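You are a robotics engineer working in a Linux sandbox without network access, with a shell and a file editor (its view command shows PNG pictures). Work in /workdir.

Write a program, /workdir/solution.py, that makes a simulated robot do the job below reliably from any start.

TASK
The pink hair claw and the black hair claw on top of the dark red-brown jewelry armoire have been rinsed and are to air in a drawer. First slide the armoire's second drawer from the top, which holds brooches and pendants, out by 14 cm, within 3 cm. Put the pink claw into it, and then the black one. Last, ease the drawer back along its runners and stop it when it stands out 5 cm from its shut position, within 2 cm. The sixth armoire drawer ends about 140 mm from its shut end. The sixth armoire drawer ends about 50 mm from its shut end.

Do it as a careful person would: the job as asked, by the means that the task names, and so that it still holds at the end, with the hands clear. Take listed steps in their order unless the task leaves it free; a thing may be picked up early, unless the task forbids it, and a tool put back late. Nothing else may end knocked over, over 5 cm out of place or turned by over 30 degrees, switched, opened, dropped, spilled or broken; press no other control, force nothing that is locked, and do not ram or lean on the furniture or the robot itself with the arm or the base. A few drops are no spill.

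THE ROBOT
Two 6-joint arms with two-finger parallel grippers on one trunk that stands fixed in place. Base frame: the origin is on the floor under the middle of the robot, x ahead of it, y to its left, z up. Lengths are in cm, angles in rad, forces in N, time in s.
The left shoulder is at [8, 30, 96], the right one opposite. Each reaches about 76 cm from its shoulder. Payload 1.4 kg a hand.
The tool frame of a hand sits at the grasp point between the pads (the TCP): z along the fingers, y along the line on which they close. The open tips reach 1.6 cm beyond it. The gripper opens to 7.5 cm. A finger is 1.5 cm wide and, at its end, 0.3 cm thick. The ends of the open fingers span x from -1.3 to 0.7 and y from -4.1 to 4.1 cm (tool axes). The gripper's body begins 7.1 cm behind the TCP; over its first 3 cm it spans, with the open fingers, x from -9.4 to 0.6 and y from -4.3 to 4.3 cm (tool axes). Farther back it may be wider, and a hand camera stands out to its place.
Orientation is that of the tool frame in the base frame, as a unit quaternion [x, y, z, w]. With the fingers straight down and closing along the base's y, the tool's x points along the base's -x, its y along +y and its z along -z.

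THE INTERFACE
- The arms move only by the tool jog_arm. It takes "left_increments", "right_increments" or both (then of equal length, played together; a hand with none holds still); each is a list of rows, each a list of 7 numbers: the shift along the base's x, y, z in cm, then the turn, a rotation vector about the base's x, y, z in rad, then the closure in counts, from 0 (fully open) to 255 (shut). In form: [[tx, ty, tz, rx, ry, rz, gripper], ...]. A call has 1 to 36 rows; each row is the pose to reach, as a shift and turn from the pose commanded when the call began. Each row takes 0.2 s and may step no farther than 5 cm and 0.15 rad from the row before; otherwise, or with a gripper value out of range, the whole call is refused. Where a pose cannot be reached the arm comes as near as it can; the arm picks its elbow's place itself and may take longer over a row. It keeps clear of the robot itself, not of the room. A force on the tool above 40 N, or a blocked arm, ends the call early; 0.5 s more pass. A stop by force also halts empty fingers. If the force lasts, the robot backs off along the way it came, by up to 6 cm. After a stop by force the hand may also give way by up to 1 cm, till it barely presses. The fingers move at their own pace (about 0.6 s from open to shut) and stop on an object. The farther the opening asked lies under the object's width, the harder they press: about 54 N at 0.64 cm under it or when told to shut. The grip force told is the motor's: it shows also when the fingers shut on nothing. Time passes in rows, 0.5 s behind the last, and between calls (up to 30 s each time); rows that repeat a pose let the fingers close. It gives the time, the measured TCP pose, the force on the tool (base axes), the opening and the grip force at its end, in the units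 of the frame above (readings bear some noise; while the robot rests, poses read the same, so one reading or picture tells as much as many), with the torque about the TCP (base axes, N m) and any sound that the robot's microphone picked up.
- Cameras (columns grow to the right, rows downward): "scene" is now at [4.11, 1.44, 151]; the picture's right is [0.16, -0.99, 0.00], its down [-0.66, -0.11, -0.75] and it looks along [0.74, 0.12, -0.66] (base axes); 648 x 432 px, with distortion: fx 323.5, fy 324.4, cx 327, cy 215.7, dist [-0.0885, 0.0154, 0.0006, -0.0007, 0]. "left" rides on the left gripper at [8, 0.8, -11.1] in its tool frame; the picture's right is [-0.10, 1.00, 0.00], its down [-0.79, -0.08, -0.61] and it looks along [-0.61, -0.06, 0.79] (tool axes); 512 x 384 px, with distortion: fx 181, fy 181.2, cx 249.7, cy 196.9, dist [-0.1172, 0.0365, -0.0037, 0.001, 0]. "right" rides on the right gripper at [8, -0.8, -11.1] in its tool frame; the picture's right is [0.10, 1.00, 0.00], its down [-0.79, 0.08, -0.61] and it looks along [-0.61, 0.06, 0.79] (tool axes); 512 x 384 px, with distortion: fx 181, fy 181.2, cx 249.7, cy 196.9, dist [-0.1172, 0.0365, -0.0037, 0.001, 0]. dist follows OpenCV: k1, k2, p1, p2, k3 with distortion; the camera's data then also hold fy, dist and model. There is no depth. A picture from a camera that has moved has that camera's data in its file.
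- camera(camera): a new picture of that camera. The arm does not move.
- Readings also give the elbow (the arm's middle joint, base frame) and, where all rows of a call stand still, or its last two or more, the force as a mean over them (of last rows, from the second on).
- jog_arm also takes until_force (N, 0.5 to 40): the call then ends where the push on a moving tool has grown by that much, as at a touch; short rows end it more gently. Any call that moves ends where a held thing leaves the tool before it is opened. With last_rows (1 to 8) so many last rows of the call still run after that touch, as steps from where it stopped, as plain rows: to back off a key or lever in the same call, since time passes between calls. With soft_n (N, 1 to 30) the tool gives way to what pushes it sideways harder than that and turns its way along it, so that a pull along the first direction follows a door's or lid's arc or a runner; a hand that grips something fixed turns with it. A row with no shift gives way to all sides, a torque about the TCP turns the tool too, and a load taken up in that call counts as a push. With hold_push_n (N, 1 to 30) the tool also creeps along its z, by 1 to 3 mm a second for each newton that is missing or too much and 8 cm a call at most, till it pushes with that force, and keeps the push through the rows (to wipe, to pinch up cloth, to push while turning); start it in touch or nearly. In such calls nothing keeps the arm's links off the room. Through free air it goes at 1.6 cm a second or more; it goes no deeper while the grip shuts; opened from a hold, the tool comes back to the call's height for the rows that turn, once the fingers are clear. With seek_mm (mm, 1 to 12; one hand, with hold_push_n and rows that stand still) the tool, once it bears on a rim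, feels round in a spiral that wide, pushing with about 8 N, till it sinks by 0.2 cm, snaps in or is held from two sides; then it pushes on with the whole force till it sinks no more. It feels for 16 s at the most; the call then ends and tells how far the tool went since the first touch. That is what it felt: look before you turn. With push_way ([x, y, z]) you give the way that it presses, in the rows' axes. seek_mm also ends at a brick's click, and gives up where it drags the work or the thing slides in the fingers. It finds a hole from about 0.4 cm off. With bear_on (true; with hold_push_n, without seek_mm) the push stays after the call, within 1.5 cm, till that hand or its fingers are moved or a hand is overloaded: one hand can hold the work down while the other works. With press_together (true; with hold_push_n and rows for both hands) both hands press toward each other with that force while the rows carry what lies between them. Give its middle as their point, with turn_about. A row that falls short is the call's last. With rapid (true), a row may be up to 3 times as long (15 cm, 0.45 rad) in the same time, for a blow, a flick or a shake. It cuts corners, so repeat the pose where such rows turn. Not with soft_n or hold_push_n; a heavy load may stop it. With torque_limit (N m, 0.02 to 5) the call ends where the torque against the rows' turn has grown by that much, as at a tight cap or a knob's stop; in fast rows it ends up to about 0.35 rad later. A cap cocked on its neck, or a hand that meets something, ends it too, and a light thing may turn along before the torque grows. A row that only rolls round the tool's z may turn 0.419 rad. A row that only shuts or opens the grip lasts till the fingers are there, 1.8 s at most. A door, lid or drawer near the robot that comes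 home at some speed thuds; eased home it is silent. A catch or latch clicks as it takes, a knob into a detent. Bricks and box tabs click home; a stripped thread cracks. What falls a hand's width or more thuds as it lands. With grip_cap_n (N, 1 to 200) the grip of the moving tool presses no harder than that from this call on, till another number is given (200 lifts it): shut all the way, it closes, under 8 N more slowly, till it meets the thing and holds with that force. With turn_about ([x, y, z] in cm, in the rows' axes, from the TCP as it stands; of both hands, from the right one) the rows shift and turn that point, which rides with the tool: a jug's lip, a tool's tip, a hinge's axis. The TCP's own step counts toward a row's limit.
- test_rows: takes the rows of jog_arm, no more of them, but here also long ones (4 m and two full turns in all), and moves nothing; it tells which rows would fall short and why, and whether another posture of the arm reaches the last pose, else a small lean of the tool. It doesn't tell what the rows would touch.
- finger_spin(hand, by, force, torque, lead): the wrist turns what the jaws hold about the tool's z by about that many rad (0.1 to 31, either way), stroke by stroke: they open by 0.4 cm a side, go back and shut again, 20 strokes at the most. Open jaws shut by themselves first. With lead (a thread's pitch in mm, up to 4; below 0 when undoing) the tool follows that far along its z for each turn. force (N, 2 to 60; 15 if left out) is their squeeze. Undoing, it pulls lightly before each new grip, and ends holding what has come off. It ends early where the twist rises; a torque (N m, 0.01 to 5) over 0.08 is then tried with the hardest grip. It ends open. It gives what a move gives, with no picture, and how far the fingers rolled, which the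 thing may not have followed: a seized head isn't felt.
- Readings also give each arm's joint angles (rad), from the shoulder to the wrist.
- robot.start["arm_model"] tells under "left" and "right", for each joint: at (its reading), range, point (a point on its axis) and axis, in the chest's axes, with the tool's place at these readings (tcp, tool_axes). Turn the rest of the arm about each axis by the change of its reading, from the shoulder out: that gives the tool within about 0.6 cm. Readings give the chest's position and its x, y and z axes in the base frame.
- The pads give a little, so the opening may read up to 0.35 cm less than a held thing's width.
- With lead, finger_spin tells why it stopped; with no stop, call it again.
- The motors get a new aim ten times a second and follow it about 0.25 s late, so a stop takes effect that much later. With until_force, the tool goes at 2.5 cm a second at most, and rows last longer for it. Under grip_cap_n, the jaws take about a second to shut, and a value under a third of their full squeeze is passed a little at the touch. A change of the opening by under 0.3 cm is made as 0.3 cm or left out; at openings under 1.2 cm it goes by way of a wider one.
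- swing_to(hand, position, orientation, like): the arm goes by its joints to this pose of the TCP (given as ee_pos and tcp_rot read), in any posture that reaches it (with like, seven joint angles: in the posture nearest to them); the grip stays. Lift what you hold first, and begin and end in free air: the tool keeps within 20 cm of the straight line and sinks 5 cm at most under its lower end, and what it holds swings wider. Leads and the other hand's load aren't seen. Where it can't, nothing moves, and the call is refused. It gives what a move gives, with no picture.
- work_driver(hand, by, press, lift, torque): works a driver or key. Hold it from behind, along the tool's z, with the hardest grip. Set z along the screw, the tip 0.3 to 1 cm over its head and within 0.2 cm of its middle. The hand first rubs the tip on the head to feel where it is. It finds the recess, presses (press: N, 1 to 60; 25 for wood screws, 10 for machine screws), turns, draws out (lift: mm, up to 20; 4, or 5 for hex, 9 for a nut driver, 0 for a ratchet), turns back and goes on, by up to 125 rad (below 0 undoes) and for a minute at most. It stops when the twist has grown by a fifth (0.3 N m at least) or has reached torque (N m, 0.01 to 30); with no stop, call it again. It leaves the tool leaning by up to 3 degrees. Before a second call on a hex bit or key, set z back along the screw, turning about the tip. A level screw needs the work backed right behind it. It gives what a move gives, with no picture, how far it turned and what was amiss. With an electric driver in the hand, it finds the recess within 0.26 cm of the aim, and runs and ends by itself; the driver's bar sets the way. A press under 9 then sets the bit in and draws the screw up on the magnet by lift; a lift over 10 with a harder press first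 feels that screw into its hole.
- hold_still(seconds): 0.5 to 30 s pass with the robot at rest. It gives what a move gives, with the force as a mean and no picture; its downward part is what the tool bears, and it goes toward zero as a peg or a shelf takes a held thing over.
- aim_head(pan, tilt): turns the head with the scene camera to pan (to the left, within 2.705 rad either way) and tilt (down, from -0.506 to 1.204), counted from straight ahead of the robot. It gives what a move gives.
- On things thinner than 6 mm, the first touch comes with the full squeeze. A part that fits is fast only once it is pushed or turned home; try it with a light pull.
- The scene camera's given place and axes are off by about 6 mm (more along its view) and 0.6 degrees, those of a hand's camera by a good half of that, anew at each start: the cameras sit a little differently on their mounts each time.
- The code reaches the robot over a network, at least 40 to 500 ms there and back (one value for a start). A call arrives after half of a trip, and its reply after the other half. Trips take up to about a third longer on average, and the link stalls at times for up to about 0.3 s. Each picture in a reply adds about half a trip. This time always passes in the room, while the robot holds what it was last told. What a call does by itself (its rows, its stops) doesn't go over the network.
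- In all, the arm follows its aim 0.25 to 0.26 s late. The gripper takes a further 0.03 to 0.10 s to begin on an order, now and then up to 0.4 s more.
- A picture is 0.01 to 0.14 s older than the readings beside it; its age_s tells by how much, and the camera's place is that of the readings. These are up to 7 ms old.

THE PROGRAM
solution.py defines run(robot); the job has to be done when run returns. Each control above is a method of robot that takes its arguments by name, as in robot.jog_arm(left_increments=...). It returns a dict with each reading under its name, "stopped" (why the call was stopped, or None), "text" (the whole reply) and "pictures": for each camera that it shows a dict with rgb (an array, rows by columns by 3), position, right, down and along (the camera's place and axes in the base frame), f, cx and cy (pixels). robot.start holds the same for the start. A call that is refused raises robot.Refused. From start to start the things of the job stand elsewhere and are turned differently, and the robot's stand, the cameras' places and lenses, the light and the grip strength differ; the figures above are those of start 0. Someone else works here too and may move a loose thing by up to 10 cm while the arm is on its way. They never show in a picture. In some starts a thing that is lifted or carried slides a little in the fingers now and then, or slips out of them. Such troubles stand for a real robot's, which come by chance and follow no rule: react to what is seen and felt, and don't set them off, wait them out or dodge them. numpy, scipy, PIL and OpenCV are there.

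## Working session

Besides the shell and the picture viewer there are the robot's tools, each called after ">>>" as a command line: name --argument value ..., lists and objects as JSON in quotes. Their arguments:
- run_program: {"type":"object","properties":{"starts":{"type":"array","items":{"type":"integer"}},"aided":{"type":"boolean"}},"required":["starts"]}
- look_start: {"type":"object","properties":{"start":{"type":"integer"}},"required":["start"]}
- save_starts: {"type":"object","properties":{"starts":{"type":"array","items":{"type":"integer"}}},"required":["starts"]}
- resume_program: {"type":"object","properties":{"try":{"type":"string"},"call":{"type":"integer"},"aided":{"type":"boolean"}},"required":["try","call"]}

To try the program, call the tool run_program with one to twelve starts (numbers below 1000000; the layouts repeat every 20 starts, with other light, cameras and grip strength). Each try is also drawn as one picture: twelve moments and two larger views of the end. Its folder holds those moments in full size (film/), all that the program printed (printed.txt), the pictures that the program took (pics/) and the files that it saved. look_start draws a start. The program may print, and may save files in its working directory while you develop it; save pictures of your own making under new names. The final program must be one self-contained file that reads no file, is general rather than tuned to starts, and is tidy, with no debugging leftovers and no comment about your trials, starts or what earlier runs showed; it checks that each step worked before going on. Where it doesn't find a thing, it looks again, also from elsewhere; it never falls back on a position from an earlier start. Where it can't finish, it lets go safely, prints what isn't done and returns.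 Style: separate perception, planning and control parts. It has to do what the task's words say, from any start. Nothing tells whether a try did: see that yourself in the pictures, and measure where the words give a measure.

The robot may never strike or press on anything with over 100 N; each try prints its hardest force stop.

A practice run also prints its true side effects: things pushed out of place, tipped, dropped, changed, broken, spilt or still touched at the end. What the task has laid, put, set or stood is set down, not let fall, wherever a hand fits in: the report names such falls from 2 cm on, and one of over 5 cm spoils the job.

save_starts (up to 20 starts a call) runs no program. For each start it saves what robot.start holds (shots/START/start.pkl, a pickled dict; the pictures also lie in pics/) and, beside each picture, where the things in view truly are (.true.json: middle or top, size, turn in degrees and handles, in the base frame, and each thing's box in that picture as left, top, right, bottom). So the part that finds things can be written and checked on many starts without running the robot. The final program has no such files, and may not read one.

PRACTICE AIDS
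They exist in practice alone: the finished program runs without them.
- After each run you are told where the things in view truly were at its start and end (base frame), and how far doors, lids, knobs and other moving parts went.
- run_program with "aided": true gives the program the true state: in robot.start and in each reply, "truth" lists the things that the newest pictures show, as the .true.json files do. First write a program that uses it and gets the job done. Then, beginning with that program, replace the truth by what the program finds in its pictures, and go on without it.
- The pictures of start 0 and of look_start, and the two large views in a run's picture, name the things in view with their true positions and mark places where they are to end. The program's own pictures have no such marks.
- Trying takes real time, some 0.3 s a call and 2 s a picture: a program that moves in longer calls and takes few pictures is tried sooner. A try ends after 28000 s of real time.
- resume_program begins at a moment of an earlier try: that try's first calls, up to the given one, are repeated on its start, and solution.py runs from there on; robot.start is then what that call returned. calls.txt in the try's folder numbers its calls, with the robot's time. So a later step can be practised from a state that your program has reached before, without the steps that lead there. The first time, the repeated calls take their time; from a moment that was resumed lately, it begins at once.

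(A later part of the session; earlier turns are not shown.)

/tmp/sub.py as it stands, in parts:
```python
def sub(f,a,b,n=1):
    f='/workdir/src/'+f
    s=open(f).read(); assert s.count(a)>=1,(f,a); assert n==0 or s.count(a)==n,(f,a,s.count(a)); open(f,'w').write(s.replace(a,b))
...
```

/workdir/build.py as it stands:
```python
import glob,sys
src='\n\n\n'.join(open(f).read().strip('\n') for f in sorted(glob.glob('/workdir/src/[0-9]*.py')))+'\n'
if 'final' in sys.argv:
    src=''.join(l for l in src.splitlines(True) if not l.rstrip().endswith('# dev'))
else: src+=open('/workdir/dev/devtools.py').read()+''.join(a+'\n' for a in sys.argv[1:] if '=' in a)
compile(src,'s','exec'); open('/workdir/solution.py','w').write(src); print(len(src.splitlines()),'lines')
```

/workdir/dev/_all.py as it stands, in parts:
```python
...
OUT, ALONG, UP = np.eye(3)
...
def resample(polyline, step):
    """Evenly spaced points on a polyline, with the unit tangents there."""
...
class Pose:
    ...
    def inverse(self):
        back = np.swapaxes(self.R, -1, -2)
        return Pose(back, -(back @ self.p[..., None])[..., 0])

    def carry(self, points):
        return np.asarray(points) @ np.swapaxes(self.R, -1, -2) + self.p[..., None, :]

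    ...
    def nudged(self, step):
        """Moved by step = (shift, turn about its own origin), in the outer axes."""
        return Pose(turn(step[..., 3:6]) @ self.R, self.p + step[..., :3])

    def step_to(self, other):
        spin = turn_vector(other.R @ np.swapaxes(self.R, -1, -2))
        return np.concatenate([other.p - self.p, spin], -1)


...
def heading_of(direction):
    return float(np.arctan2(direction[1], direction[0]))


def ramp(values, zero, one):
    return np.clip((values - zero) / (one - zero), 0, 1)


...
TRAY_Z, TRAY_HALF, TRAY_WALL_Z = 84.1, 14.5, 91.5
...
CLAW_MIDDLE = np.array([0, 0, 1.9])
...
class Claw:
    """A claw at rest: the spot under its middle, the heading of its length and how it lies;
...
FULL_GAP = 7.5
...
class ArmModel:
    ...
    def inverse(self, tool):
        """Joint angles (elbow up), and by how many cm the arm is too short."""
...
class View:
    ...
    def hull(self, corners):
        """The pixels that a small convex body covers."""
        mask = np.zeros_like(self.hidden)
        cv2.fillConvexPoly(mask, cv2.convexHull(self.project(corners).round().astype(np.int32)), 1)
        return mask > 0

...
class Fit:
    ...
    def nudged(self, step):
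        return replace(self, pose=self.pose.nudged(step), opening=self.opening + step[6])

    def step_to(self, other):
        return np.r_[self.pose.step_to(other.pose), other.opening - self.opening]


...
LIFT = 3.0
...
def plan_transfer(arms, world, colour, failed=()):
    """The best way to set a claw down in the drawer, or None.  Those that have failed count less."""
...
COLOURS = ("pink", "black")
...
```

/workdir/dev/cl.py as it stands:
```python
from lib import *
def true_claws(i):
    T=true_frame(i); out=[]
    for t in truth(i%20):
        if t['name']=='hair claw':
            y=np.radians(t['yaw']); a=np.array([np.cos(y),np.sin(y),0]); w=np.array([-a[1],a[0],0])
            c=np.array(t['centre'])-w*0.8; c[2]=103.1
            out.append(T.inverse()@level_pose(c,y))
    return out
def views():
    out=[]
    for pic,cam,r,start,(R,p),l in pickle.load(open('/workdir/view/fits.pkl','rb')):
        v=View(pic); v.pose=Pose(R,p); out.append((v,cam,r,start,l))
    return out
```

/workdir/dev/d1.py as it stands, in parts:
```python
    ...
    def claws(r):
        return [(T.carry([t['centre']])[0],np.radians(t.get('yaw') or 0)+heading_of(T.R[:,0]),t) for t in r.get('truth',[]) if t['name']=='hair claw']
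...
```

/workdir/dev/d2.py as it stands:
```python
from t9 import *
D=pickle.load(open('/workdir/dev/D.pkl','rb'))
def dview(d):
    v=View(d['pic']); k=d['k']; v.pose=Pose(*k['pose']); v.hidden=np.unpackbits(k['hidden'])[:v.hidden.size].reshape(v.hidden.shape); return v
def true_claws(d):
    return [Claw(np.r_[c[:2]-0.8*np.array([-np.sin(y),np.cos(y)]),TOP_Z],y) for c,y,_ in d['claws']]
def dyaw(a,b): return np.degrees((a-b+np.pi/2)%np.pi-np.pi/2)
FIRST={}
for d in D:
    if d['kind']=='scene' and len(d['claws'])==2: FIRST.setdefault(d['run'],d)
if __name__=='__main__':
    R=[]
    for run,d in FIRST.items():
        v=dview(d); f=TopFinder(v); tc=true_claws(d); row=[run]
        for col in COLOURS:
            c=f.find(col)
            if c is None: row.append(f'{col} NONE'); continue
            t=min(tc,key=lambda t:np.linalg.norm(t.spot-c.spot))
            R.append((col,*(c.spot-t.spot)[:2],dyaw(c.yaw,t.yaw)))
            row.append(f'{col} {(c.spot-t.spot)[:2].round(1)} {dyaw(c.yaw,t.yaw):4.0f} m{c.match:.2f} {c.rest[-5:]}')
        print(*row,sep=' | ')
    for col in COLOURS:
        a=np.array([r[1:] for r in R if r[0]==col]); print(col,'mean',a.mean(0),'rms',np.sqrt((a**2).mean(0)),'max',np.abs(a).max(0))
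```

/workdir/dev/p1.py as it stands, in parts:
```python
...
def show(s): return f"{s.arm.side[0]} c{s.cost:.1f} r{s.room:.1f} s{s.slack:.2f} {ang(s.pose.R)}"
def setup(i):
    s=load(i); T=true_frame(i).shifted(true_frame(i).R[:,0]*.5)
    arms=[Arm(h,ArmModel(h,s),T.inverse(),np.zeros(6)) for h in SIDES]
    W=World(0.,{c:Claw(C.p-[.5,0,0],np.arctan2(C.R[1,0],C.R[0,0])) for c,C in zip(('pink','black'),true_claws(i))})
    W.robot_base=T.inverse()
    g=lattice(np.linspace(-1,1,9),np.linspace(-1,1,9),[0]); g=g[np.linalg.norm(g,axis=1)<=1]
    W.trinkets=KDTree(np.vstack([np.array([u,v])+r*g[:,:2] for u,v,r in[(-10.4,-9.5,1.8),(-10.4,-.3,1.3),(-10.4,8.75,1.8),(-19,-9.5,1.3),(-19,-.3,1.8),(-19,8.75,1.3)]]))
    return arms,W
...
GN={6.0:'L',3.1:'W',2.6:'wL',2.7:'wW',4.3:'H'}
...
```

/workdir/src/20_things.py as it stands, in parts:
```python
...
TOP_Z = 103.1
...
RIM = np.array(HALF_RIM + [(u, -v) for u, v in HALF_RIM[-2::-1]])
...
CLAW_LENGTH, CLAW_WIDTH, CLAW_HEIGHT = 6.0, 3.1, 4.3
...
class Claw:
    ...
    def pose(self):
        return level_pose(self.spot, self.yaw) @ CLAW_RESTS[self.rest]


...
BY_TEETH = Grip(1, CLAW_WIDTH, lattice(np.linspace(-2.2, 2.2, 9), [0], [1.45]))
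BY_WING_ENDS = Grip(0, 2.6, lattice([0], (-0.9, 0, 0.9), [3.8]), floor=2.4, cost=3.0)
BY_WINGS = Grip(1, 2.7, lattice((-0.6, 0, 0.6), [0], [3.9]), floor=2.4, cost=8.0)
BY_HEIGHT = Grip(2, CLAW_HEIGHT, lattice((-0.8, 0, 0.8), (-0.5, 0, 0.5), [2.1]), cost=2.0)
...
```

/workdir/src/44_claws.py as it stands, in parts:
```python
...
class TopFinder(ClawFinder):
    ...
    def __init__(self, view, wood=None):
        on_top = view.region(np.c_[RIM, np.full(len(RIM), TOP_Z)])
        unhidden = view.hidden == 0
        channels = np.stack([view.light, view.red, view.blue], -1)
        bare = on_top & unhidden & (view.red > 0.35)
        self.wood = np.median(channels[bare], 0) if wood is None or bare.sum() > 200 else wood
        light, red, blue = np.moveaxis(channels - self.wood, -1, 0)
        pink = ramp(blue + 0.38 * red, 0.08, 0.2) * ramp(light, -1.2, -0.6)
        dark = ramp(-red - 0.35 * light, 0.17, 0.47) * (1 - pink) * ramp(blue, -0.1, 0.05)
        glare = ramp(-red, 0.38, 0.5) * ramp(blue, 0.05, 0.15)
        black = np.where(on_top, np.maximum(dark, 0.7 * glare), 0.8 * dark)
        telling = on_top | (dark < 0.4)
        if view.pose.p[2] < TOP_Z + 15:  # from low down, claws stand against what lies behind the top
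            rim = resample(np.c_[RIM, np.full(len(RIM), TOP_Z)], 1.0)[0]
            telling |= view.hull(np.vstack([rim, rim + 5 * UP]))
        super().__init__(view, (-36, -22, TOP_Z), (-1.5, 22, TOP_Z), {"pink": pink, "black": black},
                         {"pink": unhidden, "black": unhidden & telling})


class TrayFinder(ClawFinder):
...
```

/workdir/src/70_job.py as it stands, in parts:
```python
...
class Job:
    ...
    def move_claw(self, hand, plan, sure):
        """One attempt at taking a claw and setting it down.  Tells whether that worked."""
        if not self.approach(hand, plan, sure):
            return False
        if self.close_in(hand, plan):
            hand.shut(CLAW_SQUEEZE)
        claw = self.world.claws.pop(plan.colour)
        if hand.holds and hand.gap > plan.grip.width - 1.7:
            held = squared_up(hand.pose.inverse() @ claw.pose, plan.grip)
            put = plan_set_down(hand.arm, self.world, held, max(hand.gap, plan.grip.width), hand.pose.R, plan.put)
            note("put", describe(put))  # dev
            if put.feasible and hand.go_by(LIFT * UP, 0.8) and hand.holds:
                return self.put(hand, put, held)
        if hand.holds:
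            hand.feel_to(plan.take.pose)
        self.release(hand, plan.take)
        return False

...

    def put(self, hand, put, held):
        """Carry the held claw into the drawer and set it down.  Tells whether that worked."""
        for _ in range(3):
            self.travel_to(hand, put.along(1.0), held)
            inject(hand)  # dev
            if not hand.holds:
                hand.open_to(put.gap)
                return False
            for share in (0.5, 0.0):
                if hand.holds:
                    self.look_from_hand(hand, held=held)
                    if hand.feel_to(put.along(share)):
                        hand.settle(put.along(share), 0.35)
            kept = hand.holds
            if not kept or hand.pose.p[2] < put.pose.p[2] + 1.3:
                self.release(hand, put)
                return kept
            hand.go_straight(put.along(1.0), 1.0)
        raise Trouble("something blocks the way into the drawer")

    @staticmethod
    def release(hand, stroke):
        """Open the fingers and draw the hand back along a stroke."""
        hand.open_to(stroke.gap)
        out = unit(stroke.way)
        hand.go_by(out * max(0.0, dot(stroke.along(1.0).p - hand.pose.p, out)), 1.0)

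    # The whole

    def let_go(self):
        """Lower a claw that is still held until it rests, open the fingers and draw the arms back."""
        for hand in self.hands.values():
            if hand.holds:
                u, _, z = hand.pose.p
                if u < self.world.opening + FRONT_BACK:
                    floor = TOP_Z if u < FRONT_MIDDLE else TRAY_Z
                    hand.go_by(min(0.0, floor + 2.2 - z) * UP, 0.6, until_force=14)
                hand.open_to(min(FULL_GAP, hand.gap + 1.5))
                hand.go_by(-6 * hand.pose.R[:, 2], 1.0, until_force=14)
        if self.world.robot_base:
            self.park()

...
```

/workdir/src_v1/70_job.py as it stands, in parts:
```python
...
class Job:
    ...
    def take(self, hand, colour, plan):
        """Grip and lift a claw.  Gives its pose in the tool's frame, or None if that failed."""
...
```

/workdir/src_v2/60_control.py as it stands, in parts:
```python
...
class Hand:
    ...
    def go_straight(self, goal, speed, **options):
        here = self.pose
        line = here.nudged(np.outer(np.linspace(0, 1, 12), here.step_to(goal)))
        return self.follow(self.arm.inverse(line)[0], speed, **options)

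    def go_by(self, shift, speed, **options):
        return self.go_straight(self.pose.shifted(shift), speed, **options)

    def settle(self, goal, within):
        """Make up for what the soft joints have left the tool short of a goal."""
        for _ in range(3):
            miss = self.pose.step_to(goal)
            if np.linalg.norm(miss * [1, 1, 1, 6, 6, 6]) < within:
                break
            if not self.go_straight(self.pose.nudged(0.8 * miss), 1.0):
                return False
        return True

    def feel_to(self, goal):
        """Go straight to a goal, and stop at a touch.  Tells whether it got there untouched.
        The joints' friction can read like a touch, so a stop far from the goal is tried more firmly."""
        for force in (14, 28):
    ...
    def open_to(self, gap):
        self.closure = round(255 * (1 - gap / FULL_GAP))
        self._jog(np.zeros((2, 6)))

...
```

```bash
cd /workdir/dev; export OMP_NUM_THREADS=1 OPENBLAS_NUM_THREADS=1; cp -r ../src ../src_v3; python3 - <<'E'
from sub import *
sub('60_control.py','''        """Make up for what the soft joints have left the tool short of a goal."""
        for _ in range(3):
            miss = self.pose.step_to(goal)
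            if np.linalg.norm(miss * [1, 1, 1, 6, 6, 6]) < within:
                break
            if not self.go_straight(self.pose.nudged(0.8 * miss), 1.0):
                return False
        return True
''','''        """Make up for what the soft joints have left the tool short of a goal.
        A long push that gains little has met something, and is taken back."""
        for _ in range(3):
            miss = self.pose.step_to(goal)
            if np.linalg.norm(miss * [1, 1, 1, 6, 6, 6]) < within:
                return
            if not self.go_straight(self.pose.nudged(0.8 * miss), 1.0):
                return
            if self.miss(goal) > max(1.3, 0.7 * np.linalg.norm(miss[:3])):
                self.go_straight(self.pose.nudged(-0.8 * miss), 1.0)
                return
''')
sub('44_claws.py','''        pink = ramp(blue + 0.38 * red, 0.08, 0.2) * ramp(light, -1.2, -0.6)
        dark = ramp(-red - 0.35 * light, 0.17, 0.47) * (1 - pink) * ramp(blue, -0.1, 0.05)
''','''        rosy = ramp(blue + 0.38 * red + 0.1 * light, 0.08, 0.22)
        pink = ramp(blue + 0.08 * light, 0.17, 0.28) * ramp(red, -0.47, -0.35)
        dark = ramp(-red - 0.35 * light, 0.17, 0.47) * (1 - rosy) * ramp(blue, -0.1, 0.05)
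''')
sub('44_claws.py','''        if view.pose.p[2] < TOP_Z + 15:  # from low down, claws stand against what lies behind the top
            rim = resample(np.c_[RIM, np.full(len(RIM), TOP_Z)], 1.0)[0]
            telling |= view.hull(np.vstack([rim, rim + 5 * UP]))
''','''        if view.pose.p[2] < TOP_Z + 15:
            # From low down the wood is glossy, and the claws stand against what lies behind the top.
            rim = resample(np.c_[RIM, np.full(len(RIM), TOP_Z)], 1.0)[0]
            telling |= view.hull(np.vstack([rim, rim + 5 * UP]))
            pink = rosy
        pink = pink * ramp(blue, 0.48, 0.38)
''')
sub('20_things.py','floor=2.4, cost=3.0)','floor=2.4, cost=10.0)')
sub('20_things.py','floor=2.4, cost=8.0)','floor=2.4, cost=12.0)')
sub('70_job.py','''            if put.feasible and hand.go_by(LIFT * UP, 0.8) and hand.holds:
                return self.put(hand, put, held)
''','''            if put.feasible and self.lift(hand):
                return self.put(hand, put, held)
''')
sub('70_job.py','''    def put(self, hand, put, held):
        """Carry the held claw into the drawer and set it down.  Tells whether that worked."""
''','''    @staticmethod
    def lift(hand):
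        """Lift a claw a little.  Tells whether it still sits in the fingers as it did."""
        gap = hand.gap
        return hand.go_by(LIFT * UP, 0.8) and hand.holds and hand.gap > gap - 0.9

    def put(self, hand, put, held):
        """Carry the held claw into the drawer and set it down.  Tells whether that worked.
        A claw that has slid down in the fingers, which narrows their gap, meets the floor sooner."""
        gap = hand.gap
''')
sub('70_job.py','''            kept = hand.holds
            if not kept or hand.pose.p[2] < put.pose.p[2] + 1.3:
''','''            kept, leeway = hand.holds, 2.0 if hand.gap > gap - 0.9 else 4.0
            if not kept or hand.pose.p[2] < put.pose.p[2] + leeway:
''')
sub('70_job.py','hand.open_to(min(FULL_GAP, hand.gap + 1.5))','hand.open_to(min(FULL_GAP, max(hand.gap, CLAW_WIDTH) + 1.5))')
E
grep -n "settle(" ../src/*.py; python3 d2.py | tail -12; cat p2.py; cat p1.py
```

```text
../src/40_vision.py:170:    def _settle(self, fit, prior):
../src/40_vision.py:204:        return max((self._settle(guess, prior) for guess in guesses), key=merit)
../src/60_control.py:76:    def settle(self, goal, within):
../src/70_job.py:171:                hand.settle(plan.along(share), 0.3)
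../src/70_job.py:270:                hand.settle(take.along(share), 0.3)
../src/70_job.py:296:                        hand.settle(put.along(share), 0.35)
021_start568 | pink [-0.3  0. ]    1 m0.88 right | black [-0.2  0. ]    1 m0.74 right
021_start679 | pink [-0.3 -0. ]    4 m0.94 right | black [-0.5  0.3]   -0 m0.80 right
021_start784 | pink [-0.5  0.1]    5 m0.90 right | black [0.  0.3]    4 m0.63 right
023_start1058 | pink [-0.4 -0. ]   -3 m0.93 right | black [-0.4  0.1]   -0 m0.70 right
023_start1121 | pink [-0.6 -0. ]    1 m0.90 right | black [-0.2  0.1]    6 m0.65 right
023_start1200 | pink [-0.5  0.1]    0 m0.92 right | black [-0.4  0.3]    2 m0.84 right
023_start1314 | pink [-0.3 -0.2]   -5 m0.82 right | black [-0.2  0.1]    7 m0.75 right
023_start207 | pink [-0.5  0.1]   -4 m0.94 right | black [-0.4  0.1]   -9 m0.82 right
023_start816 | pink [-0.6  0. ]    3 m0.96 right | black [-0.4  0. ]   -5 m0.73 right
023_start930 | pink [-0.5 -0.1]    3 m0.96 right | black [-0.3  0.2]    3 m0.77 right
pink mean [-0.45  0.03  0.67] rms [0.47 0.11 3.99] max [ 0.8   0.29 10.41]
black mean [-0.22  0.17  0.25] rms [0.27 0.2  4.71] max [ 0.5   0.39 14.08]
from p1 import *
rng=np.random.default_rng(int(sys.argv[1]))
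for n in range(int(sys.argv[2])):
    i=rng.integers(20); arms,W=setup(i); W.opening=15.4
    while True:
        c=Claw(np.array([rng.uniform(-3,9.5),rng.uniform(-13,13),TRAY_Z]),rng.uniform(0,6.28),rng.choice(['on its side','on its side','upright','upside down']))
        P=c.pose.carry(CLAW_CORNERS)
        if P[:,0].max()<10.6 and abs(P[:,1]).max()<14.4: break
    W.claws['pink']=c; t=time.time(); T=plan_taking(arms,W,'pink')
    print(i,c.spot[:2].round(0),round(np.degrees(c.yaw)),c.rest[:5],'NONE' if not T else GN[T[0].width]+' '+show(T[1]),round(time.time()-t))
from cl import *
np.set_printoptions(suppress=True,linewidth=200,legacy='1.25')
def ang(R):
    z=R[:,2]; return f"p{np.degrees(np.arccos(-z[2])):.0f} az{np.degrees(np.arctan2(z[1],z[0])):.0f} y{np.degrees(np.arcsin(R[2,1])):.0f}"
def show(s): return f"{s.arm.side[0]} c{s.cost:.1f} r{s.room:.1f} s{s.slack:.2f} {ang(s.pose.R)}"
def setup(i):
    s=load(i); T=true_frame(i).shifted(true_frame(i).R[:,0]*.5)
    arms=[Arm(h,ArmModel(h,s),T.inverse(),np.zeros(6)) for h in SIDES]
    W=World(0.,{c:Claw(C.p-[.5,0,0],np.arctan2(C.R[1,0],C.R[0,0])) for c,C in zip(('pink','black'),true_claws(i))})
    W.robot_base=T.inverse()
    g=lattice(np.linspace(-1,1,9),np.linspace(-1,1,9),[0]); g=g[np.linalg.norm(g,axis=1)<=1]
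    W.trinkets=KDTree(np.vstack([np.array([u,v])+r*g[:,:2] for u,v,r in[(-10.4,-9.5,1.8),(-10.4,-.3,1.3),(-10.4,8.75,1.8),(-19,-9.5,1.3),(-19,-.3,1.8),(-19,8.75,1.3)]]))
    return arms,W
def mount(i,h):
    s=load(i); return read_tool(s,h).inverse()@View(s['pictures'][h]).read_pose
GN={6.0:'L',3.1:'W',2.6:'wL',2.7:'wW',4.3:'H'}
if __name__=='__main__':
  for i in eval(sys.argv[1]):
    arms,W=setup(i); o=[]
    for a,b in((0.,15.4),(15.4,5.)):
        W.opening=a; k=min((plan_knob_grip(arm,W,b) for arm in arms),key=lambda p:p.cost); o.append(show(k))
        body=Body.of(k.arm,KNOB_GAP); q,r=plan_route(body,PARKED,k.arm.inverse(k.along(1.))[0],W); o.append(f'route{r:.1f}/{body.room(PARKED,W.boxes()):.1f} |')
    print(i,*o)
```

```bash
cd /workdir/dev; export OMP_NUM_THREADS=1 OPENBLAS_NUM_THREADS=1; cat > p3.py <<'E'
from p1 import *
for i in eval(sys.argv[1]):
    arms,W=setup(i); W.opening=15.4; o=[]
    for col in COLOURS:
        t=time.time(); T=plan_transfer(arms,W,col)
        if not T: o.append('NONE'); break
        o.append(f"{GN[T.grip.width]} {show(T.take)} / c{T.put.cost:.1f} r{T.put.room:.1f} {time.time()-t:.0f}s |")
        C=T.put.pose@T.take.pose.inverse()@W.claws[col].pose
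        W.claws[col]=Claw(np.r_[C.carry([CLAW_MIDDLE])[0][:2],TRAY_Z],heading_of(C.R[:,0]))
    print(i,*o,flush=True)
E
time python3 p3.py "range(20)"
```

```text
0 W r c2.9 r0.6 s0.12 p52 az-174 y0 / c2.1 r1.3 6s | L r c2.0 r0.7 s0.12 p48 az-115 y0 / c3.8 r0.9 6s |
1 L l c3.4 r0.7 s0.12 p67 az175 y0 / c8.1 r0.4 2s | L l c4.4 r0.7 s0.11 p73 az180 y-0 / c9.5 r0.4 4s |
2 W l c5.1 r0.6 s0.11 p77 az-125 y0 / c7.6 r1.2 5s | L l c2.3 r0.7 s0.12 p54 az-153 y0 / c4.8 r1.0 7s |
3 W r c10.1 r0.5 s0.05 p52 az-116 y-1 / c3.0 r1.1 4s | L r c1.9 r0.7 s0.12 p46 az-116 y-0 / c4.2 r0.8 3s |
4 wW r c22.1 r0.5 s0.07 p61 az-134 y-10 / c0.3 r1.4 2s | L r c2.0 r0.7 s0.12 p47 az-168 y-0 / c3.6 r1.0 2s |
5 L r c6.2 r0.6 s0.08 p53 az-112 y-7 / c2.4 r1.2 4s | L r c1.9 r0.7 s0.21 p45 az176 y0 / c6.3 r1.0 2s |
6 L r c4.6 r0.6 s0.10 p51 az-119 y-2 / c3.3 r1.0 4s | W r c1.5 r0.6 s0.12 p33 az-117 y0 / c5.1 r1.4 3s |
7 W l c2.1 r0.6 s0.12 p46 az170 y0 / c1.4 r1.3 2s | L l c2.5 r0.7 s0.12 p57 az122 y0 / c4.0 r1.0 6s |
8 W l c3.6 r0.6 s0.12 p69 az-172 y0 / c4.8 r1.2 5s | W r c1.2 r0.6 s0.12 p26 az-127 y-0 / c4.9 r1.2 3s |
9 W r c21.2 r0.1 s0.03 p84 az-169 y-4 / c7.1 r1.2 2s | L r c2.1 r0.7 s0.12 p51 az-133 y0 / c5.1 r0.7 2s |
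10 W l c1.9 r0.6 s0.12 p41 az-180 y-0 / c1.9 r1.2 2s | W l c2.4 r0.6 s0.12 p52 az159 y-0 / c1.9 r1.3 4s |
11 W r c2.2 r0.6 s0.12 p48 az-134 y-0 / c5.7 r1.0 3s | W r c1.5 r0.6 s0.12 p32 az-99 y-0 / c2.0 r1.1 4s |
12 L r c1.7 r0.7 s0.12 p39 az-125 y-0 / c3.2 r1.1 3s | W r c2.4 r0.6 s0.12 p52 az-142 y-0 / c5.2 r0.9 4s |
13 L r c1.6 r0.7 s0.13 p28 az-150 y0 / c5.2 r0.9 4s | W r c2.2 r0.6 s0.11 p49 az-110 y-0 / c2.5 r1.1 3s |
14 W r c3.9 r0.6 s0.11 p71 az-149 y-0 / c6.0 r1.2 4s | L r c4.9 r0.6 s0.10 p51 az-159 y5 / c2.3 r1.0 3s |
15 W r c2.8 r0.6 s0.12 p58 az-177 y0 / c3.1 r1.2 2s | W r c2.2 r0.6 s0.12 p48 az-143 y0 / c2.1 r1.0 2s |
16 W l c2.3 r0.6 s0.12 p51 az156 y0 / c2.3 r1.2 2s | W l c5.0 r0.6 s0.12 p65 az-140 y0 / c3.4 r1.2 5s |
17 L r c4.2 r0.7 s0.11 p68 az-125 y0 / c7.8 r0.4 2s | wL r c12.5 r0.6 s0.12 p48 az-158 y0 / c2.0 r1.1 4s |
18 L l c1.9 r0.7 s0.12 p46 az-175 y0 / c3.1 r1.0 2s | W l c2.7 r0.6 s0.12 p58 az179 y0 / c10.3 r0.7 2s |
19 L l c2.2 r0.6 s0.12 p52 az175 y-0 / c3.3 r1.0 6s | L r c2.0 r0.7 s0.12 p46 az-74 y-1 / c9.8 r0.8 8s |
real	2m25.814s
user	2m24.342s
sys	0m1.380s
```

```bash
cd /workdir; python3 build.py && python3 dev/lint.py
```

```text
1819 lines
once: ['__getattr__', '__getitem__', '__matmul__', 'now']
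trace {'options'}
run {'now', 'name'}
undefined set()
blank4 [] trailing 0
```

>>> run_program --starts '[1401,1417,1438,1459,1463,816]' --aided true

```text
start 1401: the program ran to its end; ended at 478 s after 191 calls; force stops 7, the hardest at 40 N; side effects: none; picture: runs/024_start1401/film.png
truly, at the start (base frame, cm): sixth armoire drawer middle [76.4, 18.5, 86.4], slid to 0.0 (shut 0.0, open 20.0); hair claw middle [71.6, 21.4, 105.2], turned 89.0 degrees; hair claw middle [68.6, 5.7, 105.2], turned 94.0 degrees; face wash tube middle [39.8, 52.7, 81.7], turned -60.0 degrees; round hairbrush middle [34.8, 58.1, 79.2], turned -90.0 degrees; green bubble bath bottle flip top middle [47.3, 58.1, 83.0], turned to -0.0 degrees (shut 0.0, open 150.0); scrunchie middle [22.6, 51.5, 73.6]; bubble bath bottle middle [47.4, 58.2, 77.5], turned -48.0 degrees; shower caddy middle [39.1, 60.2, 80.7], turned -48.0 degrees; witch hazel bottle cap middle [30.0, 62.8, 82.2], turned -60.0 degrees; witch hazel bottle middle [30.0, 62.8, 77.5], turned -60.0 degrees; deodorant stick cap middle [74.2, -42.9, 82.1], turned -98.0 degrees; pink hair claw jaw middle [73.3, 21.4, 104.4], turned to -0.0 degrees (shut 0.0, open 45.0); hair roller middle [38.9, 43.7, 52.7], turned -90.0 degrees; deodorant stick middle [74.2, -42.9, 74.7], turned -98.0 degrees; top armoire drawer middle [77.5, 18.6, 93.9], slid to 0.0 (shut 0.0, open 20.0)
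truly, at the end (base frame, cm): sixth armoire drawer middle [71.3, 18.2, 86.4], slid to 5.19 (shut 0.0, open 20.0); hair claw middle [70.7, 13.9, 86.2], turned 110.0 degrees; hair claw middle [71.5, 23.3, 86.2], turned 33.0 degrees; round hairbrush middle [34.8, 58.1, 79.2], turned -90.0 degrees; face wash tube middle [39.8, 52.7, 81.7], turned -60.0 degrees; witch hazel bottle cap middle [30.0, 62.8, 82.2], turned -60.0 degrees; blue lotion bottle pump middle [42.4, 63.7, 86.8], slid to -0.0 (shut 0.0, open 1.2); scrunchie middle [22.6, 51.5, 73.6]; green bubble bath bottle flip top middle [47.3, 58.1, 83.0], turned to -0.0 degrees (shut 0.0, open 150.0)
truly, parts that move: sixth armoire drawer slides from 0 (shut) to 200 (open) mm: 0 at the start, 0 to 154.6 on the way, 51.9 at the end; green bubble bath bottle flip top turns from 0 (shut) to 150 (open) degrees: -0 at the start, -0 to -0 on the way, -0 at the end; pink hair claw jaw turns from 0 (shut) to 45 (open) degrees: -0 at the start, -0 to -0 on the way, -0 at the end; top armoire drawer slides from 0 (shut) to 200 (open) mm: 0 at the start, 0 to 0 on the way, 0 at the end; blue lotion bottle pump slides from 0 (shut) to 12 (open) mm: -0 at the start, -0 to -0 on the way, -0 at the end; fifth armoire drawer slides from 0 (shut) to 200 (open) mm: 0 at the start, 0 to 0 on the way, 0 at the end; black hair claw jaw turns from 0 (shut) to 45 (open) degrees: -0 at the start, -0 to -0 on the way, -0 at the end; fourth armoire drawer slides from 0 (shut) to 200 (open) mm: 0 at the start, 0 to 0 on the way, 0 at the end
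calls 191 wall 800

start 1417: the program ran to its end; ended at 233 s after 90 calls; force stops 0; side effects: none; picture: runs/024_start1417/film.png
truly, at the start (base frame, cm): sixth armoire drawer middle [70.7, -23.3, 86.4], slid to 0.0 (shut 0.0, open 20.0); hair claw middle [72.4, -10.7, 105.2], turned -74.0 degrees; hair claw middle [61.5, -33.5, 105.2], turned -110.0 degrees; scrunchie middle [56.0, 38.1, 73.6]; face wash tube middle [68.9, 26.8, 81.7], turned -105.0 degrees; round hairbrush middle [69.2, 34.2, 79.2], turned -135.0 degrees; witch hazel bottle cap middle [69.2, 40.8, 82.2], turned -105.0 degrees; witch hazel bottle middle [69.2, 40.8, 77.5], turned -105.0 degrees; black hair claw jaw middle [59.9, -32.9, 104.4], turned to -0.0 degrees (shut 0.0, open 45.0); shower caddy middle [73.7, 32.6, 80.7], turned -93.0 degrees; glass dish middle [35.1, -61.0, 68.7], turned -135.0 degrees; deodorant stick middle [25.7, -65.1, 74.7], turned -143.0 degrees; blue lotion bottle pump middle [78.6, 32.7, 86.8], slid to -0.0 (shut 0.0, open 1.2); green bubble bath bottle flip top middle [78.1, 25.3, 83.0], turned to -0.0 degrees (shut 0.0, open 150.0); scrunchie middle [29.7, -66.8, 104.1]; bubble bath bottle middle [78.2, 25.3, 77.5], turned -93.0 degrees
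truly, at the end (base frame, cm): sixth armoire drawer middle [66.8, -19.8, 86.4], slid to 5.2 (shut 0.0, open 20.0); hair claw middle [69.1, -18.3, 86.2], turned -113.0 degrees; hair claw middle [60.8, -19.8, 86.2], turned -121.0 degrees; scrunchie middle [29.7, -66.8, 104.1]; scrunchie middle [23.1, -75.9, 103.6]; deodorant stick cap middle [25.7, -65.1, 82.1], turned -143.0 degrees; back scrubber middle [38.9, -79.2, 114.5], turned -125.0 degrees
truly, parts that move: sixth armoire drawer slides from 0 (shut) to 200 (open) mm: 0 at the start, 0 to 153.1 on the way, 52 at the end; black hair claw jaw turns from 0 (shut) to 45 (open) degrees: -0 at the start, -0 to -0 on the way, -0 at the end; blue lotion bottle pump slides from 0 (shut) to 12 (open) mm: -0 at the start, -0 to -0 on the way, -0 at the end; green bubble bath bottle flip top turns from 0 (shut) to 150 (open) degrees: -0 at the start, -0 to -0 on the way, -0 at the end; top armoire drawer slides from 0 (shut) to 200 (open) mm: 0 at the start, 0 to 0 on the way, 0 at the end; fifth armoire drawer slides from 0 (shut) to 200 (open) mm: 0 at the start, 0 to 0 on the way, 0 at the end; armoire side door turns from 0 (shut) to 95 (open) degrees: 0 at the start, 0 to 0 on the way, 0 at the end; pink hair claw jaw turns from 0 (shut) to 45 (open) degrees: -0 at the start, -0 to -0 on the way, -0 at the end
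calls 90 wall 427

start 1438: the program ran to its end; ended at 225 s after 97 calls; force stops 0; side effects: none; picture: runs/024_start1438/film.png
truly, at the start (base frame, cm): sixth armoire drawer middle [66.4, 28.5, 86.4], slid to 0.0 (shut 0.0, open 20.0); hair claw middle [61.8, 37.9, 105.2], turned -81.0 degrees; hair claw middle [67.1, 18.8, 105.2], turned 4.0 degrees; deodorant stick cap middle [64.2, -32.9, 82.1], turned -98.0 degrees; body mist bottle cap middle [64.0, -40.8, 79.9], turned -90.0 degrees; deodorant stick middle [64.2, -32.9, 74.7], turned -98.0 degrees; antacid bottle cap middle [65.0, -46.4, 82.1], turned -100.0 degrees; body mist bottle middle [64.0, -40.8, 73.0], turned -90.0 degrees; scrunchie middle [68.3, -31.2, 104.1]; antacid bottle middle [65.0, -46.4, 74.4], turned -100.0 degrees; face wash tube middle [29.8, 62.7, 81.7], turned -60.0 degrees; pink hair claw jaw middle [60.2, 37.7, 104.4], turned to -0.0 degrees (shut 0.0, open 45.0); toner bottle cap middle [65.5, -53.5, 84.0], turned -90.0 degrees; glass dish middle [68.0, -23.3, 68.7], turned -90.0 degrees; scrunchie middle [70.0, -42.3, 103.6]; foot soak box middle [73.0, -39.3, 75.9], turned -96.0 degrees
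truly, at the end (base frame, cm): sixth armoire drawer middle [61.4, 28.2, 86.4], slid to 5.01 (shut 0.0, open 20.0); hair claw middle [61.9, 17.8, 86.7], turned -10.0 degrees; face wash tube middle [29.8, 62.7, 81.7], turned -60.0 degrees
truly, parts that move: sixth armoire drawer slides from 0 (shut) to 200 (open) mm: 0 at the start, 0 to 158.6 on the way, 50.1 at the end; pink hair claw jaw turns from 0 (shut) to 45 (open) degrees: -0 at the start, -0 to -0 on the way, -0 at the end; top armoire drawer slides from 0 (shut) to 200 (open) mm: 0 at the start, 0 to 0 on the way, 0 at the end; fifth armoire drawer slides from 0 (shut) to 200 (open) mm: 0 at the start, 0 to 0 on the way, 0 at the end; black hair claw jaw turns from 0 (shut) to 45 (open) degrees: -0 at the start, -0 to -0 on the way, -0 at the end; armoire lid turns from 0 (shut) to 88 (open) degrees: -0 at the start, -0 to -0 on the way, -0 at the end; fourth armoire drawer slides from 0 (shut) to 200 (open) mm: 0 at the start, 0 to 0 on the way, 0 at the end; third armoire drawer slides from 0 (shut) to 200 (open) mm: 0 at the start, 0 to 0 on the way, 0 at the end
calls 97 wall 413

start 1459: the program ran to its end; ended at 265 s after 89 calls; force stops 0; side effects: none; picture: runs/024_start1459/film.png
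truly, at the start (base frame, cm): sixth armoire drawer middle [67.2, -5.6, 86.4], slid to 0.0 (shut 0.0, open 20.0); hair claw middle [57.7, 0.2, 105.2], turned -136.0 degrees; hair claw middle [51.1, -18.8, 105.2], turned 156.0 degrees; black hair claw jaw middle [51.8, -17.3, 104.4], turned to -0.0 degrees (shut 0.0, open 45.0); witch hazel bottle middle [41.0, -50.9, 76.2], turned -128.0 degrees; deodorant stick cap middle [22.1, -47.5, 82.1], turned -143.0 degrees; glass dish middle [31.6, -43.3, 68.7], turned -135.0 degrees; deodorant stick middle [22.1, -47.5, 74.7], turned -143.0 degrees; face wash tube middle [65.4, 44.5, 81.7], turned -105.0 degrees; conditioner bottle middle [36.8, -58.0, 76.4], turned -131.0 degrees; scrunchie middle [52.4, 55.8, 73.6]; body mist bottle cap middle [16.4, -52.9, 79.9], turned -135.0 degrees; armoire side door middle [60.2, -26.2, 62.3], turned to 0.0 degrees (shut 0.0, open 95.0); foot soak box middle [23.8, -58.2, 75.9], turned -141.0 degrees; round hairbrush middle [65.7, 51.9, 79.2], turned -135.0 degrees; cologne bottle middle [68.2, -26.1, 110.0], turned -127.0 degrees
truly, at the end (base frame, cm): sixth armoire drawer middle [63.4, -2.3, 86.4], slid to 5.03 (shut 0.0, open 20.0); hair claw middle [63.5, 4.0, 86.6], turned 62.0 degrees; scrunchie middle [26.2, -49.2, 104.1]; scrunchie middle [19.6, -58.2, 103.6]; back scrubber middle [35.4, -61.5, 114.5], turned -125.0 degrees; toothpaste tube middle [29.7, -65.8, 110.2], turned -135.0 degrees; polish remover bottle cap middle [25.1, -70.4, 117.5], turned -135.0 degrees; woven basket middle [29.0, -69.3, 111.6], turned -135.0 degrees; polish remover bottle middle [25.1, -70.4, 110.5], turned -135.0 degrees; body mist bottle cap middle [31.3, -71.6, 117.1], turned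 -135.0 degrees; body mist bottle middle [31.3, -71.6, 109.8], turned -135.0 degrees; mousse can cap middle [20.5, -75.0, 118.0], turned -135.0 degrees; mousse can middle [20.5, -75.0, 110.8], turned -135.0 degrees; deodorant stick cap middle [22.1, -47.5, 82.1], turned -143.0 degrees; micellar water bottle middle [26.3, -76.5, 110.0], turned -135.0 degrees; body mist bottle cap middle [16.4, -52.9, 79.9], turned -135.0 degrees
truly, parts that move: sixth armoire drawer slides from 0 (shut) to 200 (open) mm: 0 at the start, 0 to 154.2 on the way, 50.3 at the end; black hair claw jaw turns from 0 (shut) to 45 (open) degrees: -0 at the start, -0 to -0 on the way, -0 at the end; armoire side door turns from 0 (shut) to 95 (open) degrees: 0 at the start, 0 to 0 on the way, 0 at the end; top armoire drawer slides from 0 (shut) to 200 (open) mm: 0 at the start, 0 to 0 on the way, 0 at the end; fifth armoire drawer slides from 0 (shut) to 200 (open) mm: 0 at the start, 0 to 0 on the way, 0 at the end; pink hair claw jaw turns from 0 (shut) to 45 (open) degrees: -0 at the start, -0 to -0 on the way, -0 at the end; fourth armoire drawer slides from 0 (shut) to 200 (open) mm: 0 at the start, 0 to 0 on the way, 0 at the end; armoire lid turns from 0 (shut) to 88 (open) degrees: -0 at the start, -0 to -0 on the way, -0 at the end
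calls 89 wall 462

start 1463: the program ran to its end; ended at 222 s after 92 calls; force stops 0; side effects: none; picture: runs/024_start1463/film.png
truly, at the start (base frame, cm): sixth armoire drawer middle [60.1, -26.8, 86.4], slid to 0.0 (shut 0.0, open 20.0); hair claw middle [65.4, -15.8, 105.2], turned 38.0 degrees; hair claw middle [59.7, -24.0, 105.2], turned 113.0 degrees; scrunchie middle [45.4, 34.6, 73.6]; round hairbrush middle [58.6, 30.7, 79.2], turned -135.0 degrees; witch hazel bottle cap middle [58.6, 37.3, 82.2], turned -105.0 degrees; face wash tube middle [58.3, 23.3, 81.7], turned -105.0 degrees; witch hazel bottle middle [58.6, 37.3, 77.5], turned -105.0 degrees; shower caddy middle [63.1, 29.0, 80.7], turned -93.0 degrees; blue lotion bottle pump middle [67.9, 29.2, 86.8], slid to -0.0 (shut 0.0, open 1.2); green bubble bath bottle flip top middle [67.5, 21.8, 83.0], turned to -0.0 degrees (shut 0.0, open 150.0); micellar water bottle cap middle [68.5, 36.2, 83.6], turned -105.0 degrees; lotion bottle middle [67.9, 28.8, 78.3], turned -93.0 degrees; bubble bath bottle middle [67.6, 21.8, 77.5], turned -93.0 degrees; micellar water bottle middle [68.5, 36.2, 78.3], turned -105.0 degrees; top armoire drawer middle [60.9, -27.5, 93.9], slid to 0.0 (shut 0.0, open 20.0)
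truly, at the end (base frame, cm): sixth armoire drawer middle [56.2, -23.4, 86.4], slid to 5.14 (shut 0.0, open 20.0); hair claw middle [52.8, -25.3, 86.2], turned 42.0 degrees; scrunchie middle [19.1, -70.4, 104.1]; cologne bottle cap middle [61.1, -47.3, 116.6], turned -127.0 degrees; cologne bottle middle [61.1, -47.3, 110.0], turned -127.0 degrees; brooch middle [48.2, -28.3, 84.5], turned 91.0 degrees; armoire lid middle [64.3, -30.7, 102.2], turned to -0.0 degrees (shut 0.0, open 88.0); black hair claw jaw middle [51.2, -22.6, 85.4], turned to -0.0 degrees (shut 0.0, open 45.0); top armoire drawer middle [60.9, -27.5, 93.9], slid to 0.0 (shut 0.0, open 20.0); pink hair claw jaw middle [54.0, -26.6, 85.4], turned to -0.0 degrees (shut 0.0, open 45.0); back scrubber middle [28.3, -82.7, 114.5], turned -125.0 degrees
truly, parts that move: sixth armoire drawer slides from 0 (shut) to 200 (open) mm: 0 at the start, 0 to 154 on the way, 51.4 at the end; blue lotion bottle pump slides from 0 (shut) to 12 (open) mm: -0 at the start, -0 to -0 on the way, -0 at the end; green bubble bath bottle flip top turns from 0 (shut) to 150 (open) degrees: -0 at the start, -0 to -0 on the way, -0 at the end; top armoire drawer slides from 0 (shut) to 200 (open) mm: 0 at the start, 0 to 0 on the way, 0 at the end; fifth armoire drawer slides from 0 (shut) to 200 (open) mm: 0 at the start, 0 to 0 on the way, 0 at the end; black hair claw jaw turns from 0 (shut) to 45 (open) degrees: -0 at the start, -0 to -0 on the way, -0 at the end; fourth armoire drawer slides from 0 (shut) to 200 (open) mm: 0 at the start, 0 to 0 on the way, 0 at the end; armoire lid turns from 0 (shut) to 88 (open) degrees: -0 at the start, -0 to -0 on the way, -0 at the end
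calls 92 wall 409

start 816: the program ran to its end; ended at 276 s after 90 calls; force stops 0; side effects: none; picture: runs/024_start816/film.png
truly, at the start (base frame, cm): sixth armoire drawer middle [66.4, 18.5, 86.4], slid to 0.0 (shut 0.0, open 20.0); hair claw middle [63.2, 36.3, 105.2], turned -22.0 degrees; hair claw middle [57.3, 18.2, 105.2], turned 59.0 degrees; face wash tube middle [29.8, 52.7, 81.7], turned -60.0 degrees; deodorant stick cap middle [64.2, -42.9, 82.1], turned -98.0 degrees; green bubble bath bottle flip top middle [37.3, 58.1, 83.0], turned to -0.0 degrees (shut 0.0, open 150.0); round hairbrush middle [24.8, 58.1, 79.2], turned -90.0 degrees; deodorant stick middle [64.2, -42.9, 74.7], turned -98.0 degrees; bubble bath bottle middle [37.4, 58.2, 77.5], turned -48.0 degrees; scrunchie middle [12.6, 51.5, 73.6]; shower caddy middle [29.1, 60.2, 80.7], turned -48.0 degrees; body mist bottle cap middle [64.0, -50.8, 79.9], turned -90.0 degrees; scrunchie middle [68.3, -41.2, 104.1]; black hair claw jaw middle [58.7, 17.4, 104.4], turned to -0.0 degrees (shut 0.0, open 45.0); glass dish middle [68.0, -33.3, 68.7], turned -90.0 degrees; body mist bottle middle [64.0, -50.8, 73.0], turned -90.0 degrees
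truly, at the end (base frame, cm): sixth armoire drawer middle [61.5, 18.2, 86.4], slid to 4.91 (shut 0.0, open 20.0); hair claw middle [61.3, 14.2, 86.2], turned 2.0 degrees; hair claw middle [59.6, 21.7, 86.2], turned 117.0 degrees; relief valve lever middle [48.2, 64.2, 98.5], turned to -0.0 degrees (shut 0.0, open 50.0); blue lotion bottle pump middle [32.4, 63.7, 86.8], slid to -0.0 (shut 0.0, open 1.2); face wash tube middle [29.8, 52.7, 81.7], turned -60.0 degrees; round hairbrush middle [24.8, 58.1, 79.2], turned -90.0 degrees; green bubble bath bottle flip top middle [37.3, 58.1, 83.0], turned to -0.0 degrees (shut 0.0, open 150.0); witch hazel bottle cap middle [20.0, 62.8, 82.2], turned -60.0 degrees
truly, parts that move: sixth armoire drawer slides from 0 (shut) to 200 (open) mm: 0 at the start, 0 to 156 on the way, 49.1 at the end; green bubble bath bottle flip top turns from 0 (shut) to 150 (open) degrees: -0 at the start, -0 to -0 on the way, -0 at the end; black hair claw jaw turns from 0 (shut) to 45 (open) degrees: -0 at the start, -0 to 0.1 on the way, -0 at the end; relief valve lever turns from 0 (shut) to 50 (open) degrees: -0 at the start, -0 to -0 on the way, -0 at the end; pink hair claw jaw turns from 0 (shut) to 45 (open) degrees: -0 at the start, -0 to -0 on the way, -0 at the end; blue lotion bottle pump slides from 0 (shut) to 12 (open) mm: -0 at the start, -0 to -0 on the way, -0 at the end; top armoire drawer slides from 0 (shut) to 200 (open) mm: 0 at the start, 0 to 0 on the way, 0 at the end; fifth armoire drawer slides from 0 (shut) to 200 (open) mm: 0 at the start, 0 to 0 on the way, 0 at the end
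calls 90 wall 484
```

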